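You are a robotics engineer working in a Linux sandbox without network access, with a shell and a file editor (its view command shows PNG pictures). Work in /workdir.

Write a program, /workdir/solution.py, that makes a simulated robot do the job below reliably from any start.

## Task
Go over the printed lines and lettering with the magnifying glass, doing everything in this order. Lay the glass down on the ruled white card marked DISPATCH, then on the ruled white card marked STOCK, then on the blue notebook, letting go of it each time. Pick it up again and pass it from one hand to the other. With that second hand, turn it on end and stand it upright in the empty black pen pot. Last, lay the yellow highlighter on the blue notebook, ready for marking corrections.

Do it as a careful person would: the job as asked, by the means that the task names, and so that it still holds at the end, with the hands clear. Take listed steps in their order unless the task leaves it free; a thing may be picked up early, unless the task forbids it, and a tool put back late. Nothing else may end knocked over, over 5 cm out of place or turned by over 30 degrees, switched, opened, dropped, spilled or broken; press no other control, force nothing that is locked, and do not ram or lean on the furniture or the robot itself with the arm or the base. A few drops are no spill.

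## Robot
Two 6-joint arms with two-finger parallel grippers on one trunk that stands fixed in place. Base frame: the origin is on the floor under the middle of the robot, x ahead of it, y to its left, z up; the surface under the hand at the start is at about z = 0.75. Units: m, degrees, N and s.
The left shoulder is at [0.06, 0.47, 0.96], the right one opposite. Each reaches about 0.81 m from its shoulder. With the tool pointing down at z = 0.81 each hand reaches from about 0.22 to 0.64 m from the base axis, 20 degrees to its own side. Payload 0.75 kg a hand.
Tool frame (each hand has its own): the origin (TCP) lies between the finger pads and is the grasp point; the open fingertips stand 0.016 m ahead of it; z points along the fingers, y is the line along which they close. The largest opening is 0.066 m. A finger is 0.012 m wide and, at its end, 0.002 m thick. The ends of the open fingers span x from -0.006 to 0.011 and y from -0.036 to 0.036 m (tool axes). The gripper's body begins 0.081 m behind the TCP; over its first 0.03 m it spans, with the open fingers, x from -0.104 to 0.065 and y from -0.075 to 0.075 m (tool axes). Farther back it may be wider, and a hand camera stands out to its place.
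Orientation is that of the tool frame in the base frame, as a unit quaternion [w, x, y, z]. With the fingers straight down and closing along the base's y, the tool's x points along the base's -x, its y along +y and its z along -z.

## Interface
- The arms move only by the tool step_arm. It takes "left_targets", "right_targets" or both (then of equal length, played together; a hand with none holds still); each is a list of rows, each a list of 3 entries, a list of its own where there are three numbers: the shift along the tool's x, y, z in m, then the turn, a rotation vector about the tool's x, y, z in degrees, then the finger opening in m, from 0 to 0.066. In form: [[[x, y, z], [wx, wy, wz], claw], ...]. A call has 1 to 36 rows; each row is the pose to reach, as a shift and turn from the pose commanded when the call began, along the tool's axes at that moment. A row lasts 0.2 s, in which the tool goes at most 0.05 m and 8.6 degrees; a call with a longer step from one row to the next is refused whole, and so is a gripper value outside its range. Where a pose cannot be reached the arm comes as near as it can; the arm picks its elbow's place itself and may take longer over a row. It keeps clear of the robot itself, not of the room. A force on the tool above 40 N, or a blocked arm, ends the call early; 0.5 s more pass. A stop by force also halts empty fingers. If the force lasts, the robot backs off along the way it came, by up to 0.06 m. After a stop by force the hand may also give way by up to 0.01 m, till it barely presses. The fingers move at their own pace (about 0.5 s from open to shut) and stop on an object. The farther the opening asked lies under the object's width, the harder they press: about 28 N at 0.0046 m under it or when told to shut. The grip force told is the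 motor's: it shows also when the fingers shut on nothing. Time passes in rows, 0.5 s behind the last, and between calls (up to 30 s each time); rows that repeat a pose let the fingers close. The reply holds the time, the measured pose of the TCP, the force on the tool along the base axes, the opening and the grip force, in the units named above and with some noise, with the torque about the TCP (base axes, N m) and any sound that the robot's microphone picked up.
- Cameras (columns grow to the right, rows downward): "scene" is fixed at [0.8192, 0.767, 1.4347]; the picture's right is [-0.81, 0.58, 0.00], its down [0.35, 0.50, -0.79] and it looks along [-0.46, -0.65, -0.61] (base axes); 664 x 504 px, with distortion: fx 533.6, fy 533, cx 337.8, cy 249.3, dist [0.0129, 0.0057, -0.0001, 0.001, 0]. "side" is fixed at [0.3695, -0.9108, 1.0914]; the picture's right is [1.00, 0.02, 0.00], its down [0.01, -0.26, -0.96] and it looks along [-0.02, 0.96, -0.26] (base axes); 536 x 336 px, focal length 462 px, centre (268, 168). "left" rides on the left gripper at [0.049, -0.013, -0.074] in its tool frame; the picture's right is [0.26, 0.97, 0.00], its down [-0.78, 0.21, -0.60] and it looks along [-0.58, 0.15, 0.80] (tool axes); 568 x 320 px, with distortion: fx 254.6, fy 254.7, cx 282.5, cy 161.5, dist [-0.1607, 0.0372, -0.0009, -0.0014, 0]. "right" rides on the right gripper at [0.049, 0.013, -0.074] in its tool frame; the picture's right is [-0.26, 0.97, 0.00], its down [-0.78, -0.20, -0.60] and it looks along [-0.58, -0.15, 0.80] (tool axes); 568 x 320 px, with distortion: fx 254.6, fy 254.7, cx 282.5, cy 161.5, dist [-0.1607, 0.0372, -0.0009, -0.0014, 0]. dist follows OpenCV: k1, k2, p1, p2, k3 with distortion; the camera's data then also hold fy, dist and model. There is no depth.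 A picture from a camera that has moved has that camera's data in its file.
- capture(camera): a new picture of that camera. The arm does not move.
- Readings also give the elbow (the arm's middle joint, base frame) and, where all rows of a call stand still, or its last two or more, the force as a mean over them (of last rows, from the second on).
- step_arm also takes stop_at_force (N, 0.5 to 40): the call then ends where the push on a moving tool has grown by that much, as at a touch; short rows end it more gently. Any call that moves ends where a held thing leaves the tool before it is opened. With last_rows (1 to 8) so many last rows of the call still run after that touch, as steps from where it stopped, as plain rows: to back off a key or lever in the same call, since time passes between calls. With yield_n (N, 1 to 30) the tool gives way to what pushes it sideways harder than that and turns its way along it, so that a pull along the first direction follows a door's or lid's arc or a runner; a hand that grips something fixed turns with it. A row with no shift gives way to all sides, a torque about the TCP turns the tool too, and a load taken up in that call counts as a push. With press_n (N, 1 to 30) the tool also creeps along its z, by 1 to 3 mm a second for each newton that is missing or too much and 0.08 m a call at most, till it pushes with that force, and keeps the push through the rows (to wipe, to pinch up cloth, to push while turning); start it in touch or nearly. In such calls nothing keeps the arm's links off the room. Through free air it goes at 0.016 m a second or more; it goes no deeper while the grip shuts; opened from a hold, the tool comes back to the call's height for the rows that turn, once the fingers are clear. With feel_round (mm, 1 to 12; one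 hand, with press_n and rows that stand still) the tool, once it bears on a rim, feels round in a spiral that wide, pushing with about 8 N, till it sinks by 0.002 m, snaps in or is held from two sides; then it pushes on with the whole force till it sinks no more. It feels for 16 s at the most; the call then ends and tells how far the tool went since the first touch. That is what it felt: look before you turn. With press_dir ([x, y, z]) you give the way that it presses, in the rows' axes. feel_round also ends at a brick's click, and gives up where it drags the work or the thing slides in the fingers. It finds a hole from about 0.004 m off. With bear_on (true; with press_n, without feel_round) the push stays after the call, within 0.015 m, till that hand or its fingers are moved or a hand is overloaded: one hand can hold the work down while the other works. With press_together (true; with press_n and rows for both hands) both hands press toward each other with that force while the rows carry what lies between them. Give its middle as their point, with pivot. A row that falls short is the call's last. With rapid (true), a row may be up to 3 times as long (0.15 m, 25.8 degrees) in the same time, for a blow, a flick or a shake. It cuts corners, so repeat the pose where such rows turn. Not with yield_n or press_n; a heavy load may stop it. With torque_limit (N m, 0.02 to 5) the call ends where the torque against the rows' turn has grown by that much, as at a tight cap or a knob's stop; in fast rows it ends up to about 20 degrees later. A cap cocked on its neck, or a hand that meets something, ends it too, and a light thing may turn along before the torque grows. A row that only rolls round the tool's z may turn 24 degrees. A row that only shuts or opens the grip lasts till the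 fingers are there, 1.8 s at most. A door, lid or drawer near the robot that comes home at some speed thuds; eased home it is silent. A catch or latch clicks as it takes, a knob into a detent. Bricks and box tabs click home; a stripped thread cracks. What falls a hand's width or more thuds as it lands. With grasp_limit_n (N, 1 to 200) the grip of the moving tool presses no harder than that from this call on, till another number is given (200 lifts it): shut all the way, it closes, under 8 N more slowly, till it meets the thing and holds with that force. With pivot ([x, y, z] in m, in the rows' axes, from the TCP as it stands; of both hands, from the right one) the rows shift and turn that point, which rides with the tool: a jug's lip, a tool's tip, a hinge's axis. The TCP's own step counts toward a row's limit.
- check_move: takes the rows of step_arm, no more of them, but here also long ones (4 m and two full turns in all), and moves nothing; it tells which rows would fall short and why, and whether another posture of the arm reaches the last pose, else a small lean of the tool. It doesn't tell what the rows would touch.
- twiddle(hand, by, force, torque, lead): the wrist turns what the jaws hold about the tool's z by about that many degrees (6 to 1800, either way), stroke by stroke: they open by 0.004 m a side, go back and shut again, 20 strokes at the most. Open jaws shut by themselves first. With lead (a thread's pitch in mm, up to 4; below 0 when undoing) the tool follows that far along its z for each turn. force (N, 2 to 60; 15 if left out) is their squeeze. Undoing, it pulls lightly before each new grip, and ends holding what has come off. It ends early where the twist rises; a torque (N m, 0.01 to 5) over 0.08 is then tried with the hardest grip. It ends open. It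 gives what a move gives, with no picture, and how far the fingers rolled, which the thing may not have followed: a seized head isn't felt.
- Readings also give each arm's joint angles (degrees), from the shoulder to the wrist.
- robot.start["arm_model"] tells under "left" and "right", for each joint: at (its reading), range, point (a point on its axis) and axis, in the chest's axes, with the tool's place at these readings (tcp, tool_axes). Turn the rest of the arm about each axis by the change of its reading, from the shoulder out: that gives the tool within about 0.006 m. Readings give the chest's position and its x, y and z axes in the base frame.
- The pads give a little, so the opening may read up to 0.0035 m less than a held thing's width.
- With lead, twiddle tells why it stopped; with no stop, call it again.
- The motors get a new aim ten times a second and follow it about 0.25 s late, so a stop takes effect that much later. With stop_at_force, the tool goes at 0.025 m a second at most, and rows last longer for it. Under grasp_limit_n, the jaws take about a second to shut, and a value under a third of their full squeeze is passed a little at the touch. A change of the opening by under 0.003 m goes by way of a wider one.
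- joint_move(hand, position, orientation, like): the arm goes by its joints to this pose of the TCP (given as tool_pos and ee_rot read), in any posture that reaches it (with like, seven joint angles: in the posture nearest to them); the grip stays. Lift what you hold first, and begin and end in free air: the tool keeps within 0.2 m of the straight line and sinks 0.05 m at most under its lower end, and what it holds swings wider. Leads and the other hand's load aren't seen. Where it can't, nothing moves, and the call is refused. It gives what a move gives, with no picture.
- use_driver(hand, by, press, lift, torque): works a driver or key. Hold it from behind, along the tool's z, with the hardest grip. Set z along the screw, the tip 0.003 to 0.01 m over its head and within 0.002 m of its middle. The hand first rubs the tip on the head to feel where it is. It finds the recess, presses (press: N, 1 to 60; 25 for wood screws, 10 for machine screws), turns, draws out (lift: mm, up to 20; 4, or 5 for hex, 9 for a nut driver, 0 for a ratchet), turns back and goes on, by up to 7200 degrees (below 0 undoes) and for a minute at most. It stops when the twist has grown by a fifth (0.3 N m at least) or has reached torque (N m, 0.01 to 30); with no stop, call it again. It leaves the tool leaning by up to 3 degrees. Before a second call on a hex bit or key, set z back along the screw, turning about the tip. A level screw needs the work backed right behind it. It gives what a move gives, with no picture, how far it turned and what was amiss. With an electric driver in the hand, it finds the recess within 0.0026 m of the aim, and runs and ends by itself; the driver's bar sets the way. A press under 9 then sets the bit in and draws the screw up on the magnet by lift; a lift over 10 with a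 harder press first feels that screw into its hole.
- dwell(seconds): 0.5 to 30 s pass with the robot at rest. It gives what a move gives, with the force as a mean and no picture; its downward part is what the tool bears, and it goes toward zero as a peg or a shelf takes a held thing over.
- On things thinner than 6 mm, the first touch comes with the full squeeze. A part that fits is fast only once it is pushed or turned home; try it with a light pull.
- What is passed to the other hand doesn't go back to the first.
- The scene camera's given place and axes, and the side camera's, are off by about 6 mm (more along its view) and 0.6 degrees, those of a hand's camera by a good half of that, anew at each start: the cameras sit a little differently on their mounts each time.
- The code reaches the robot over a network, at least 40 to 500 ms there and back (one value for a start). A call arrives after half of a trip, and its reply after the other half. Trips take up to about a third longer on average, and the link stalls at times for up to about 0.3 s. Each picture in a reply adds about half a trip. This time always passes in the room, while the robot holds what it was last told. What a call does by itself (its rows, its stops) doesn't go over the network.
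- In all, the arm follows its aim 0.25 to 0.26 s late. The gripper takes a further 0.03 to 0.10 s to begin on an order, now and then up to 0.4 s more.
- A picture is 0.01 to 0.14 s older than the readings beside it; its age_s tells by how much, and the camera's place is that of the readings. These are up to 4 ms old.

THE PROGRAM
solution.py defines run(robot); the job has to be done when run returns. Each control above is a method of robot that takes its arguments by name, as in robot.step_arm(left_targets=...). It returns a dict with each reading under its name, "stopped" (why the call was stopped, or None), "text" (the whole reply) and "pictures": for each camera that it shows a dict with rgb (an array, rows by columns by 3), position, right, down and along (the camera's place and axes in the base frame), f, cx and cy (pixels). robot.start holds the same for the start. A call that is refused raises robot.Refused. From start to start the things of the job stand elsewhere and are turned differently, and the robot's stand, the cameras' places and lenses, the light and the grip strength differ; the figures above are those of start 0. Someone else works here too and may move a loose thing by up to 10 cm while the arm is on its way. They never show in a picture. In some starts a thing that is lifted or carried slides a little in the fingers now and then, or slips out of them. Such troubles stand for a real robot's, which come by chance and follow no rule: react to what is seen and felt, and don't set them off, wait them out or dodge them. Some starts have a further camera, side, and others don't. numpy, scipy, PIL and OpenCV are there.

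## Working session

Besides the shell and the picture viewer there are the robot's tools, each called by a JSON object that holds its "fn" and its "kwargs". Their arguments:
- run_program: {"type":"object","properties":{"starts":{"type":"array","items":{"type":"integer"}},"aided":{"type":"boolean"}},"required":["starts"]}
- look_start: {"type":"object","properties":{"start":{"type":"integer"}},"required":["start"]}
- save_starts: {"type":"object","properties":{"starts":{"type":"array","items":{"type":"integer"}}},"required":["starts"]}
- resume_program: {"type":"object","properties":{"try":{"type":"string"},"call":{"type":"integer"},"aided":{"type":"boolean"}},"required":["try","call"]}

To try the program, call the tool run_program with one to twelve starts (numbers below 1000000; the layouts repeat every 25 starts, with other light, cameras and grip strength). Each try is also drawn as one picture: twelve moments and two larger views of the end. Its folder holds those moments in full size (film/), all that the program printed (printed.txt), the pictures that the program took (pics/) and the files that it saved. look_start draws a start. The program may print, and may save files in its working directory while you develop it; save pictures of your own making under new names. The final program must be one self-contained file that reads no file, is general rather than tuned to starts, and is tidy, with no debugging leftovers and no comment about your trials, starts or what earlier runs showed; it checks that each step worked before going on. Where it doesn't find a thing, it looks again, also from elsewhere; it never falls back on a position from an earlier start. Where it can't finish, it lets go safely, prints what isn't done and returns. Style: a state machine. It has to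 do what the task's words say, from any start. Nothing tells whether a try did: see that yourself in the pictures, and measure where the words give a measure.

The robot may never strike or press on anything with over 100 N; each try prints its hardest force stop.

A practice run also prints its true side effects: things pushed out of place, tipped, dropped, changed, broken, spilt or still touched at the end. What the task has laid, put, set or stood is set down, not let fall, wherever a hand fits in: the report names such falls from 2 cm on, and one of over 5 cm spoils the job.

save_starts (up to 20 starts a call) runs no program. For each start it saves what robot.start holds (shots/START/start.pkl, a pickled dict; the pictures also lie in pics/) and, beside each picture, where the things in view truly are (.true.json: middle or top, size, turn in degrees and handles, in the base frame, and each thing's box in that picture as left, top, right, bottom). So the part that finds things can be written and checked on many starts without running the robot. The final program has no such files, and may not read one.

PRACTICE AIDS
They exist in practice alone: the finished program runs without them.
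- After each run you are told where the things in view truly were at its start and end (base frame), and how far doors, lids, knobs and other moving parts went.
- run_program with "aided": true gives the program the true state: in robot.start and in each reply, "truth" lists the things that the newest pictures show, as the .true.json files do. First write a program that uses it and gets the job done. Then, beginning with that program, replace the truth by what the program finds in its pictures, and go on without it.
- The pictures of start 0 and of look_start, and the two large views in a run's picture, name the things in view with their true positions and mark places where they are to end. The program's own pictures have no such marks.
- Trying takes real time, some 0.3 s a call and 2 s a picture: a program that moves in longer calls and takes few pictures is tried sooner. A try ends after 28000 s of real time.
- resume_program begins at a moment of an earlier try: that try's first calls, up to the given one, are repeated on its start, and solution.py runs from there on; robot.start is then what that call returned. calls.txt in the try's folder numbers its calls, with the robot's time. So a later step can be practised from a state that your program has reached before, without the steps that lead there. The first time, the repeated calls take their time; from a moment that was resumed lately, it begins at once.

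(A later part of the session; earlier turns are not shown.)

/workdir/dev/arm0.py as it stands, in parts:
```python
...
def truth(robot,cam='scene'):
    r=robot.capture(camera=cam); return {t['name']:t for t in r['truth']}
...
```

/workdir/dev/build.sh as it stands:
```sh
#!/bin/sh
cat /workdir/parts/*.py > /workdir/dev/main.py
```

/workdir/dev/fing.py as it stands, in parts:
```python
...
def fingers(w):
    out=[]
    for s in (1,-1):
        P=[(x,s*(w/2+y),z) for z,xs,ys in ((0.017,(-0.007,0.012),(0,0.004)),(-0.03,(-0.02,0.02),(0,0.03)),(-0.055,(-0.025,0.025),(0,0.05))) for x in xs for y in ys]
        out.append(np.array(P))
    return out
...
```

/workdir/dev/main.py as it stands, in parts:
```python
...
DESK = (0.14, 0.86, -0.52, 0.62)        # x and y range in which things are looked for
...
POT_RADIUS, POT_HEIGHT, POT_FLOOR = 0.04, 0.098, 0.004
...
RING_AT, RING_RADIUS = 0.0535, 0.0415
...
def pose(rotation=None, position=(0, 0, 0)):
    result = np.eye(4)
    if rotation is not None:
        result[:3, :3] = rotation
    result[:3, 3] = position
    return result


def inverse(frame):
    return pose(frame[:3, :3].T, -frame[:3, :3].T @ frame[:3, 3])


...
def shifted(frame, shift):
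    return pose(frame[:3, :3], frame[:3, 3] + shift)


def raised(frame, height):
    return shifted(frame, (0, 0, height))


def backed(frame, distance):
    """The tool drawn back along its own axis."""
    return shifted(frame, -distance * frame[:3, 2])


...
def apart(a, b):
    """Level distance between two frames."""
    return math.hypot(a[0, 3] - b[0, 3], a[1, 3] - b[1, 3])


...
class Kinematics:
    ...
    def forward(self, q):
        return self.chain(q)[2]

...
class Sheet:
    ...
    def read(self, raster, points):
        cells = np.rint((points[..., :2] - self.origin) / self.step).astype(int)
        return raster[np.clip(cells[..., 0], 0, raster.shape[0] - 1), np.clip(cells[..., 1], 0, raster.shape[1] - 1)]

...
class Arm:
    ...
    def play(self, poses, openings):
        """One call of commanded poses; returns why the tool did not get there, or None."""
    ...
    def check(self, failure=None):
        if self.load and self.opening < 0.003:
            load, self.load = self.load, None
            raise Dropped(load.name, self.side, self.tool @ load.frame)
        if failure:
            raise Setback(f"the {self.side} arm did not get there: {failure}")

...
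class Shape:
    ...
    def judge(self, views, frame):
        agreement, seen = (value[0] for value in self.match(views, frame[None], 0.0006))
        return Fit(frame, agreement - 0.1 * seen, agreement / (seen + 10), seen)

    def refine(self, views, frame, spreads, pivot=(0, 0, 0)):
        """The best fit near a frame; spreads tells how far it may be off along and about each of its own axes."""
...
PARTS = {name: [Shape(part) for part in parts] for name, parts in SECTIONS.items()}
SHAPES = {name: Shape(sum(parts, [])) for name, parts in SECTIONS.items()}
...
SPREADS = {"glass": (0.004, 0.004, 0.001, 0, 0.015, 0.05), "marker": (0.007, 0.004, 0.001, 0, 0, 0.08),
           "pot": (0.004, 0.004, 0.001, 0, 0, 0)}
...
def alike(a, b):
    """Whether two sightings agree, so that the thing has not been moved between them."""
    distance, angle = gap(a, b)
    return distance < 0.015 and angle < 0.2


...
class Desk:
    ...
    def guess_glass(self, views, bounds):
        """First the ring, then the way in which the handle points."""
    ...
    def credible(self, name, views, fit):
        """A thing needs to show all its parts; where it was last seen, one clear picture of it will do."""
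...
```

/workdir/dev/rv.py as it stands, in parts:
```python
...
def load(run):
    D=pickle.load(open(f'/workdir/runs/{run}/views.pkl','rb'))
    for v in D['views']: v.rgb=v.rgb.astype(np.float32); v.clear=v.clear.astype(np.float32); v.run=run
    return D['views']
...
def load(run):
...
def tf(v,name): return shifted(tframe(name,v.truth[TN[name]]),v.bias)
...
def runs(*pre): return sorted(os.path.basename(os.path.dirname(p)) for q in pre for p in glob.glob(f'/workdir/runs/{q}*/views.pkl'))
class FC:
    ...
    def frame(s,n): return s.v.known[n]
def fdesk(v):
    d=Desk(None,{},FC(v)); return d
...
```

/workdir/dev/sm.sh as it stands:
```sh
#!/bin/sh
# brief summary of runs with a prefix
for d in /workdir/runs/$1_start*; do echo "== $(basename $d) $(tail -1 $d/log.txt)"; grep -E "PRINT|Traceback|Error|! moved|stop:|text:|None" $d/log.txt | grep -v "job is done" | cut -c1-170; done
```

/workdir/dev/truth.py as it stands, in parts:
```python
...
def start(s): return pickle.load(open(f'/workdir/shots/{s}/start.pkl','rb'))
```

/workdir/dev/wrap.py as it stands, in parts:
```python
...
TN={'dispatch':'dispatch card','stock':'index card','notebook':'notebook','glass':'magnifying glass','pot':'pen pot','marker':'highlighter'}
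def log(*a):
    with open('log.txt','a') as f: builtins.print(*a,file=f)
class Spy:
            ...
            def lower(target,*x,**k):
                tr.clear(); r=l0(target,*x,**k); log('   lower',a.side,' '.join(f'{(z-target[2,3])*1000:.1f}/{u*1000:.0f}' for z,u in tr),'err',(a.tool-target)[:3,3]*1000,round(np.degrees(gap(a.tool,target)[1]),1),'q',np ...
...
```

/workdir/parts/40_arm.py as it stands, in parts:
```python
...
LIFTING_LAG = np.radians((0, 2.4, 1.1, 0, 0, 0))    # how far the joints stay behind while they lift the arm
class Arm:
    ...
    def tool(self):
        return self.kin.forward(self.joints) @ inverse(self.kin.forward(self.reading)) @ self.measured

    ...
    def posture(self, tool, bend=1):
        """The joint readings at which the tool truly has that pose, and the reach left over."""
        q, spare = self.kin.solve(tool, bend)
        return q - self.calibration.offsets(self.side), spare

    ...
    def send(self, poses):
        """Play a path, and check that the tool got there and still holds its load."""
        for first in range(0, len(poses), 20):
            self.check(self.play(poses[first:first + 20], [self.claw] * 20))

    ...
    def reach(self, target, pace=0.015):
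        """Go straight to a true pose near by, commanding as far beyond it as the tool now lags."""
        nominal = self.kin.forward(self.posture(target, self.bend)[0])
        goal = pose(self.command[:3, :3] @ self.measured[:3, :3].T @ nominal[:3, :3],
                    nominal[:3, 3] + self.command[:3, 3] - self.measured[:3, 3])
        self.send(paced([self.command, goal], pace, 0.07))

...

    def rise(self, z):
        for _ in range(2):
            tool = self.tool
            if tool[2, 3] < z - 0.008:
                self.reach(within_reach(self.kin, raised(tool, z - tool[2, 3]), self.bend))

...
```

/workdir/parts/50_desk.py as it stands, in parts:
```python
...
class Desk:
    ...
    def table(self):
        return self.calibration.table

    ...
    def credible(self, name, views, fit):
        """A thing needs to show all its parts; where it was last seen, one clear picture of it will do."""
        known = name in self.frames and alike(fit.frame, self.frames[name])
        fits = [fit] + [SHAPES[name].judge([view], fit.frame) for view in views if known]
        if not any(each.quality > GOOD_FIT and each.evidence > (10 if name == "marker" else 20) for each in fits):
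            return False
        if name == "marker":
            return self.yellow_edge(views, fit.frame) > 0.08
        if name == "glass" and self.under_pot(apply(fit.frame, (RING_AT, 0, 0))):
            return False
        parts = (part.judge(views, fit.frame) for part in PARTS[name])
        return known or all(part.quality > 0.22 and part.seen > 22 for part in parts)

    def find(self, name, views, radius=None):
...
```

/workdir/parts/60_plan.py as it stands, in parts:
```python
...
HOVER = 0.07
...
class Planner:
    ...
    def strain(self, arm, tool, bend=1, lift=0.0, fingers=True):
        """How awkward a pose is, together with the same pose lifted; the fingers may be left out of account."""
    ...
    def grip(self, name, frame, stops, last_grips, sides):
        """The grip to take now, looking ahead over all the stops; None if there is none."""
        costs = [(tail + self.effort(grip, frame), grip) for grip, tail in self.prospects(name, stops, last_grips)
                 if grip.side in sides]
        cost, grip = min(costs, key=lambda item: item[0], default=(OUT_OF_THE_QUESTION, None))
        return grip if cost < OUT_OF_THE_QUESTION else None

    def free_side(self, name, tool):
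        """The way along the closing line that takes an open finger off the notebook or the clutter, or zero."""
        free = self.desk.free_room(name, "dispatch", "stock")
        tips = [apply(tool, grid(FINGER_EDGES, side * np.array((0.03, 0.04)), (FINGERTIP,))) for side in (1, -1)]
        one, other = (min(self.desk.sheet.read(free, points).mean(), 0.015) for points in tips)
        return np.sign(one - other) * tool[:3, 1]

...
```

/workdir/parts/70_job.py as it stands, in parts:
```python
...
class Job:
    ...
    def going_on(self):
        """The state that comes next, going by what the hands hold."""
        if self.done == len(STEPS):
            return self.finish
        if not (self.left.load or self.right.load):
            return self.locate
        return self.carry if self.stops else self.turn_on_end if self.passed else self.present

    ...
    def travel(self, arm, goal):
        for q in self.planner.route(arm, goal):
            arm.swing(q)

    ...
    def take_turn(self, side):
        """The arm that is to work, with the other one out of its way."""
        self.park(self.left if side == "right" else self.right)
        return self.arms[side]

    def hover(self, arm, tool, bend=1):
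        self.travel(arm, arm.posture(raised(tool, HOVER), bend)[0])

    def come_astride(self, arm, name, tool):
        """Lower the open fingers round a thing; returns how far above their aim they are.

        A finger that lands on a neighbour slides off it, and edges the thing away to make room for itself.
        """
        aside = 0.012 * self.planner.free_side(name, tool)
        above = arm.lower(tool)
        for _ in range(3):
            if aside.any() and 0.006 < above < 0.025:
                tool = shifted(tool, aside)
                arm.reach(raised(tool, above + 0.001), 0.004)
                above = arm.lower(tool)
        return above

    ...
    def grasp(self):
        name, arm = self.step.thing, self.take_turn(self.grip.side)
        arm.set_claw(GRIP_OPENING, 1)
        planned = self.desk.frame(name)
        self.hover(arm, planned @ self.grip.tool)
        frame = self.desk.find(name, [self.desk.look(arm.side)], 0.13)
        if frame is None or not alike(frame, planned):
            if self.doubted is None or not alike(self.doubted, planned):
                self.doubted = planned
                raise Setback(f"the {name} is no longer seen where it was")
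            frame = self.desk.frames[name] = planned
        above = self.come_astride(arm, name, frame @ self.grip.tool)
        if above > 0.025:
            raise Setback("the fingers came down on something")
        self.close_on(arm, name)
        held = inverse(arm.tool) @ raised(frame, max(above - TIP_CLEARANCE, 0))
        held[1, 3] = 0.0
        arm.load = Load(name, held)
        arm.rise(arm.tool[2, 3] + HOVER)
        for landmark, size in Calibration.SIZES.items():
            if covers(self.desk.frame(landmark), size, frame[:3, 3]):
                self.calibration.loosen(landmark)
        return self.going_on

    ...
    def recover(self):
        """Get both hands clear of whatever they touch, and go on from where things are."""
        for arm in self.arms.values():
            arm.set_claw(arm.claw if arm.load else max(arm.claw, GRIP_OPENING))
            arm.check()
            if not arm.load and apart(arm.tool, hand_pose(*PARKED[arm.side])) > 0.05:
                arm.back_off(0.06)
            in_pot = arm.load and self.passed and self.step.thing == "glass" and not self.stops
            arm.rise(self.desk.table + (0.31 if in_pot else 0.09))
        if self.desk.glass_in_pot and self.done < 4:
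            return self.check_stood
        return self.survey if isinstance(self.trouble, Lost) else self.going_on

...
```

View /workdir/view/a.png

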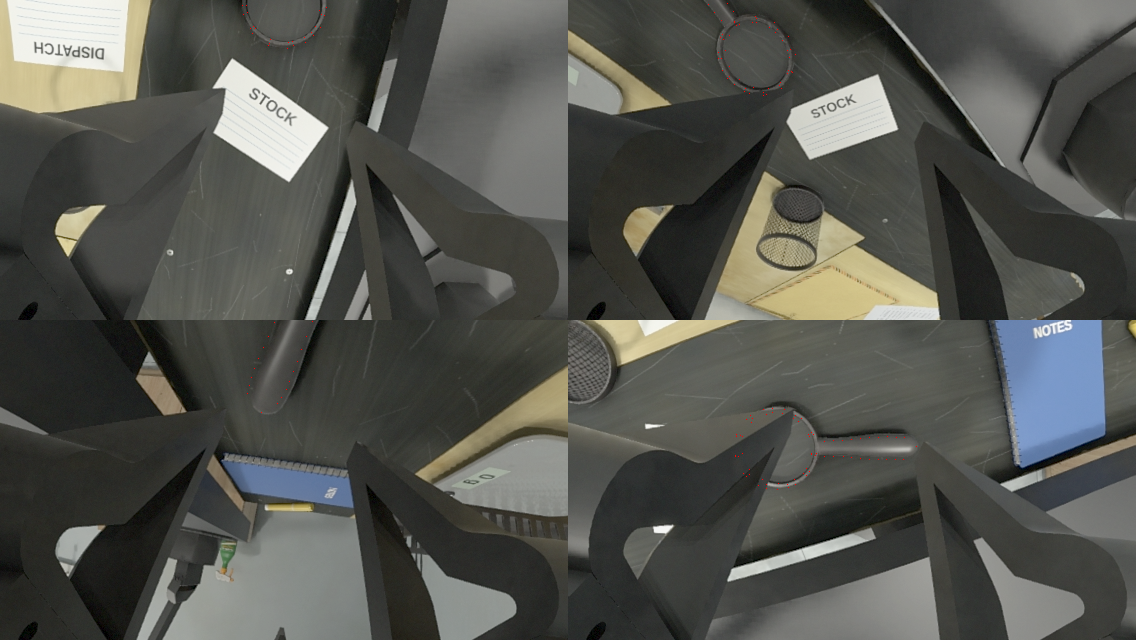

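```bash
cd /workdir; cat > dev/ed.py <<'E'
def sub(f,a,b):
    f='/workdir/parts/'+f if '/' not in f else f
    s=open(f).read(); assert s.count(a)==1,(f,a,s.count(a)); open(f,'w').write(s.replace(a,b))
E
cd dev; python - <<'E'
from ed import sub
sub('40_arm.py','''    def rise(self, z):
        for _ in range(2):''','''    def rise(self, z):
        """Straight up; the shoulder's slack is taken up first, or the wrist would start alone and drag the fingers."""
        if self.in_step and self.tool[2, 3] < z - 0.008:
            self.send([self.kin.forward(self.reading - LIFTING_LAG * (0, 1, 0.5, 0, 0, 0))])
        for _ in range(2):''')
sub('70_job.py','''        planned = self.desk.frame(name)
        self.hover(arm, planned @ self.grip.tool)
''','''        planned = self.desk.frame(name)
        self.travel(arm, arm.posture(self.planner.approach(arm, planned @ self.grip.tool))[0])
''')
sub('70_job.py','''        aside = 0.012 * self.planner.free_side(name, tool)
''','''        aside = 0.012 * self.planner.free_side(name, tool)
        if apart(arm.tool, tool) > 0.02:
            arm.reach(raised(tool, HOVER - 0.015))
''')
sub('60_plan.py','''    def free_side(self''','''    def approach(self, arm, tool):
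        """Where to wait before a grip: back along the fingers if there is room, as the camera sees more from there."""
        slanted = backed(tool, HOVER / -tool[2, 2])
        return slanted if self.strain(arm, slanted) < 5 else raised(tool, HOVER)

    def free_side(self''')
E
sh build.sh; cat > t20.py <<'E'
from rv import *
import sys
out=[]
for run in runs(*sys.argv[1:]):
    V=load(run)
    for i,v in enumerate(V):
        if v.camera=='scene' or v.done>3 or v.state not in('grasp','locate','check_laid','survey') or TN['glass'] not in v.truth or (v.state=='survey' and i%3): continue
        d=fdesk(v); d.frames={k:v.known[k] for k in('pot',) if v.known[k] is not None}
        if 'pot' not in d.frames: d.frames['pot']=tf(v,'pot')
        t=tf(v,'glass')
        for g in d.guess_glass([v],DESK):
            f=SHAPES['glass'].refine([v],g,SPREADS['glass'])
            if f.quality>0.25: out.append((run,i,alike(f.frame,t),apart(f.frame@pose(position=(RING_AT,0,0)),t@pose(position=(RING_AT,0,0))),d.credible('glass',[v],f),*f[1:],*PARTS['glass'][0].judge([v],f.frame)[1:],*PARTS['glass'][1].judge([v],f.frame)[1:]))
        v.grains={}
    pickle.dump(out,open('t20.pkl','wb'))
E
nohup python t20.py 016 017 018 024 025 > t20.out 2>&1 &
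```

```text
(no output)
```

{"fn": "run_program", "kwargs": {"starts": [130,137,138,139,141,142], "aided": true}}

```text
start 130: the program ran to its end; ended at 428 s after 221 calls; force stops 0; side effects: none; picture: runs/026_start130/film.png
truly, at the start (base frame, m): magnifying glass middle [0.312, 0.074, 0.759], turned -132.0 degrees; dispatch card middle [0.54, 0.229, 0.75], turned 5.0 degrees; index card middle [0.296, 0.298, 0.75], turned 158.0 degrees; notebook middle [0.305, -0.161, 0.756], turned -88.0 degrees; pen pot middle [0.452, 0.353, 0.799], turned -113.0 degrees; highlighter middle [0.289, -0.33, 0.758], turned 38.0 degrees; letter scale tare button middle [0.479, -0.07, 0.769], slid to -0.0 (shut 0.0, open 0.002); letter scale middle [0.565, -0.015, 0.759], turned -90.0 degrees; letter tray middle [0.635, -0.25, 0.782], turned -90.0 degrees
truly, at the end (base frame, m): magnifying glass middle [0.437, 0.373, 0.842], turned 144.0 degrees; dispatch card middle [0.544, 0.226, 0.75], turned 6.0 degrees; index card middle [0.3, 0.299, 0.75], turned 158.0 degrees; notebook middle [0.305, -0.161, 0.756], turned -88.0 degrees; pen pot middle [0.451, 0.354, 0.799], turned -113.0 degrees; highlighter middle [0.304, -0.166, 0.771], turned 14.0 degrees
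truly, parts that move: letter scale tare button slides from 0 (shut) to 2 (open) mm: -0 at the start, -0 to -0 on the way, -0 at the end; socket switch turns from -7 (shut) to 7 (open) degrees: -7 at the start, -7 to -7 on the way, -7 at the end
The job is done.

start 137: the program ran to its end; ended at 419 s after 238 calls; force stops 0; side effects: none; picture: runs/026_start137/film.png
truly, at the start (base frame, m): magnifying glass middle [0.307, 0.215, 0.759], turned 44.0 degrees; dispatch card middle [0.594, 0.247, 0.75], turned 100.0 degrees; index card middle [0.376, 0.399, 0.75], turned 154.0 degrees; notebook middle [0.322, -0.064, 0.756], turned -26.0 degrees; pen pot middle [0.668, 0.368, 0.799], turned 177.0 degrees; highlighter middle [0.404, -0.242, 0.758], turned -9.0 degrees; letter scale tare button middle [0.529, -0.02, 0.769], slid to -0.0 (shut 0.0, open 0.002); letter scale middle [0.615, 0.035, 0.759], turned -90.0 degrees
truly, at the end (base frame, m): magnifying glass middle [0.684, 0.35, 0.841], turned -50.0 degrees; dispatch card middle [0.594, 0.247, 0.75], turned 100.0 degrees; index card middle [0.376, 0.399, 0.75], turned 154.0 degrees; notebook middle [0.318, -0.064, 0.756], turned -26.0 degrees; pen pot middle [0.669, 0.367, 0.799], turned 177.0 degrees; highlighter middle [0.317, -0.069, 0.771], turned -104.0 degrees
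truly, parts that move: letter scale tare button slides from 0 (shut) to 2 (open) mm: -0 at the start, -0 to -0 on the way, -0 at the end; second socket switch turns from -7 (shut) to 7 (open) degrees: 7 at the start, 7 to 7 on the way, 7 at the end; socket switch turns from -7 (shut) to 7 (open) degrees: -7 at the start, -7 to -7 on the way, -7 at the end
Setback: the glass slipped out of the left hand
The job is done.

start 138: the program ran to its end; ended at 427 s after 227 calls; force stops 0; side effects: none; picture: runs/026_start138/film.png
truly, at the start (base frame, m): magnifying glass middle [0.312, 0.075, 0.759], turned -24.0 degrees; dispatch card middle [0.542, 0.136, 0.75], turned -169.0 degrees; index card middle [0.323, 0.199, 0.75], turned 106.0 degrees; notebook middle [0.332, -0.204, 0.756], turned -98.0 degrees; pen pot middle [0.454, 0.283, 0.799], turned -66.0 degrees; highlighter middle [0.411, -0.346, 0.758], turned -156.0 degrees; letter scale tare button middle [0.529, -0.12, 0.769], slid to -0.0 (shut 0.0, open 0.002)
truly, at the end (base frame, m): magnifying glass middle [0.443, 0.302, 0.841], turned 129.0 degrees; dispatch card middle [0.542, 0.138, 0.75], turned -168.0 degrees; index card middle [0.324, 0.199, 0.75], turned 106.0 degrees; notebook middle [0.332, -0.201, 0.756], turned -98.0 degrees; pen pot middle [0.455, 0.283, 0.799], turned -65.0 degrees; highlighter middle [0.325, -0.21, 0.771], turned 180.0 degrees
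truly, parts that move: letter scale tare button slides from 0 (shut) to 2 (open) mm: -0 at the start, -0 to -0 on the way, -0 at the end
The job is done.

start 139: the program ran to its end; ended at 401 s after 232 calls; force stops 0; side effects: none; picture: runs/026_start139/film.png
truly, at the start (base frame, m): magnifying glass middle [0.311, 0.113, 0.759], turned 62.0 degrees; dispatch card middle [0.467, 0.175, 0.75], turned -32.0 degrees; index card middle [0.319, 0.321, 0.75], turned -179.0 degrees; notebook middle [0.34, -0.12, 0.756], turned -90.0 degrees; pen pot middle [0.481, 0.404, 0.799], turned -73.0 degrees; highlighter middle [0.287, -0.258, 0.758], turned -15.0 degrees; letter scale tare button middle [0.479, -0.07, 0.769], slid to -0.0 (shut 0.0, open 0.002); letter scale middle [0.565, -0.015, 0.759], turned -90.0 degrees; strip of staples middle [0.647, 0.174, 0.753], turned -90.0 degrees; open staple box middle [0.655, 0.16, 0.755], turned -90.0 degrees; strip of staples middle [0.661, 0.174, 0.753], turned -90.0 degrees; strip of staples middle [0.652, 0.147, 0.753], turned -90.0 degrees
truly, at the end (base frame, m): magnifying glass middle [0.498, 0.387, 0.842], turned -49.0 degrees; dispatch card middle [0.464, 0.168, 0.75], turned -32.0 degrees; index card middle [0.319, 0.321, 0.75], turned -179.0 degrees; notebook middle [0.34, -0.12, 0.756], turned -90.0 degrees; pen pot middle [0.482, 0.404, 0.799], turned -73.0 degrees; highlighter middle [0.336, -0.124, 0.771], turned 0.0 degrees
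truly, parts that move: letter scale tare button slides from 0 (shut) to 2 (open) mm: -0 at the start, -0 to -0 on the way, -0 at the end
Setback: the glass slipped out of the right hand
The job is done.

start 141: the program ran to its end; ended at 432 s after 219 calls; force stops 0; side effects: none; picture: runs/026_start141/film.png
truly, at the start (base frame, m): magnifying glass middle [0.437, 0.078, 0.759], turned 103.0 degrees; dispatch card middle [0.59, 0.159, 0.75], turned 163.0 degrees; index card middle [0.32, 0.068, 0.75], turned -102.0 degrees; notebook middle [0.419, -0.17, 0.756], turned -107.0 degrees; pen pot middle [0.536, 0.353, 0.799], turned 56.0 degrees; highlighter middle [0.392, -0.359, 0.758], turned -152.0 degrees; letter scale tare button middle [0.579, -0.12, 0.769], slid to -0.0 (shut 0.0, open 0.002); letter scale middle [0.665, -0.065, 0.759], turned -90.0 degrees
truly, at the end (base frame, m): magnifying glass middle [0.515, 0.365, 0.841], turned 134.0 degrees; dispatch card middle [0.59, 0.159, 0.75], turned 163.0 degrees; index card middle [0.32, 0.068, 0.75], turned -102.0 degrees; notebook middle [0.419, -0.17, 0.756], turned -107.0 degrees; pen pot middle [0.536, 0.353, 0.799], turned 56.0 degrees; highlighter middle [0.414, -0.171, 0.771], turned 165.0 degrees
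truly, parts that move: letter scale tare button slides from 0 (shut) to 2 (open) mm: -0 at the start, -0 to -0 on the way, -0 at the end
The job is done.

start 142: the program ran to its end; ended at 426 s after 231 calls; force stops 0; side effects: none; picture: runs/026_start142/film.png
truly, at the start (base frame, m): magnifying glass middle [0.302, 0.041, 0.759], turned 179.0 degrees; dispatch card middle [0.611, 0.199, 0.75], turned -82.0 degrees; index card middle [0.325, 0.229, 0.75], turned 162.0 degrees; notebook middle [0.368, -0.137, 0.756], turned -75.0 degrees; pen pot middle [0.508, 0.363, 0.799], turned 0.0 degrees; highlighter middle [0.395, -0.317, 0.758], turned -62.0 degrees; letter scale tare button middle [0.529, -0.07, 0.769], slid to -0.0 (shut 0.0, open 0.002); letter scale middle [0.615, -0.015, 0.759], turned -90.0 degrees
truly, at the end (base frame, m): magnifying glass middle [0.495, 0.384, 0.842], turned 121.0 degrees; dispatch card middle [0.611, 0.199, 0.75], turned -82.0 degrees; index card middle [0.326, 0.224, 0.75], turned 163.0 degrees; notebook middle [0.369, -0.132, 0.756], turned -75.0 degrees; pen pot middle [0.507, 0.364, 0.799], turned 0.0 degrees; highlighter middle [0.376, -0.139, 0.771], turned 0.0 degrees
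truly, parts that move: letter scale tare button slides from 0 (shut) to 2 (open) mm: -0 at the start, -0 to -0 on the way, -0 at the end
The job is done.
```

```bash
cd /workdir; sh dev/sm.sh 026; cat dev/t20.out
```

```text
== 026_start130 end call 221 t 427.6 cpu 119
   find pot None err None ([0.452, 0.353, 0.799], 0)
   ! moved dispatch card [0.54, 0.229, 0.75] 5.0 -> [0.544, 0.226, 0.75] 6.0
   ! moved index card [0.296, 0.298, 0.75] 158.0 -> [0.3, 0.299, 0.75] 158.0
== 026_start137 end call 238 t 418.5 cpu 124
   find pot None err None ([0.668, 0.368, 0.799], 0)
   find pot None err None ([0.668, 0.368, 0.799], 0)
   stop: 100 stopped in row 11 (left hand): the held thing left the tool; the commanded pose is now the measured one
PRINT Setback: the glass slipped out of the left hand
   find pot None err None ([0.668, 0.368, 0.799], 0)
   ! moved notebook [0.323, -0.065, 0.756] -26.0 -> [0.318, -0.064, 0.756] -26.0
== 026_start138 end call 227 t 426.6 cpu 121
   find pot None err None ([0.454, 0.283, 0.799], 0)
== 026_start139 end call 232 t 401.2 cpu 125
   find pot None err None ([0.481, 0.404, 0.799], 0)
   ! moved dispatch card [0.467, 0.175, 0.75] -32.0 -> [0.464, 0.168, 0.75] -32.0
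   stop: 129 stopped in row 5 (right hand): the held thing left the tool; the commanded pose is now the measured one
PRINT Setback: the glass slipped out of the right hand
== 026_start141 end call 219 t 431.3 cpu 127
== 026_start142 end call 231 t 425.4 cpu 124
   ! moved index card [0.325, 0.229, 0.75] 162.0 -> [0.326, 0.224, 0.75] 163.0
   find pot None err None ([0.507, 0.364, 0.799], 0)
   ! moved notebook [0.369, -0.137, 0.756] -75.0 -> [0.369, -0.132, 0.756] -75.0
```

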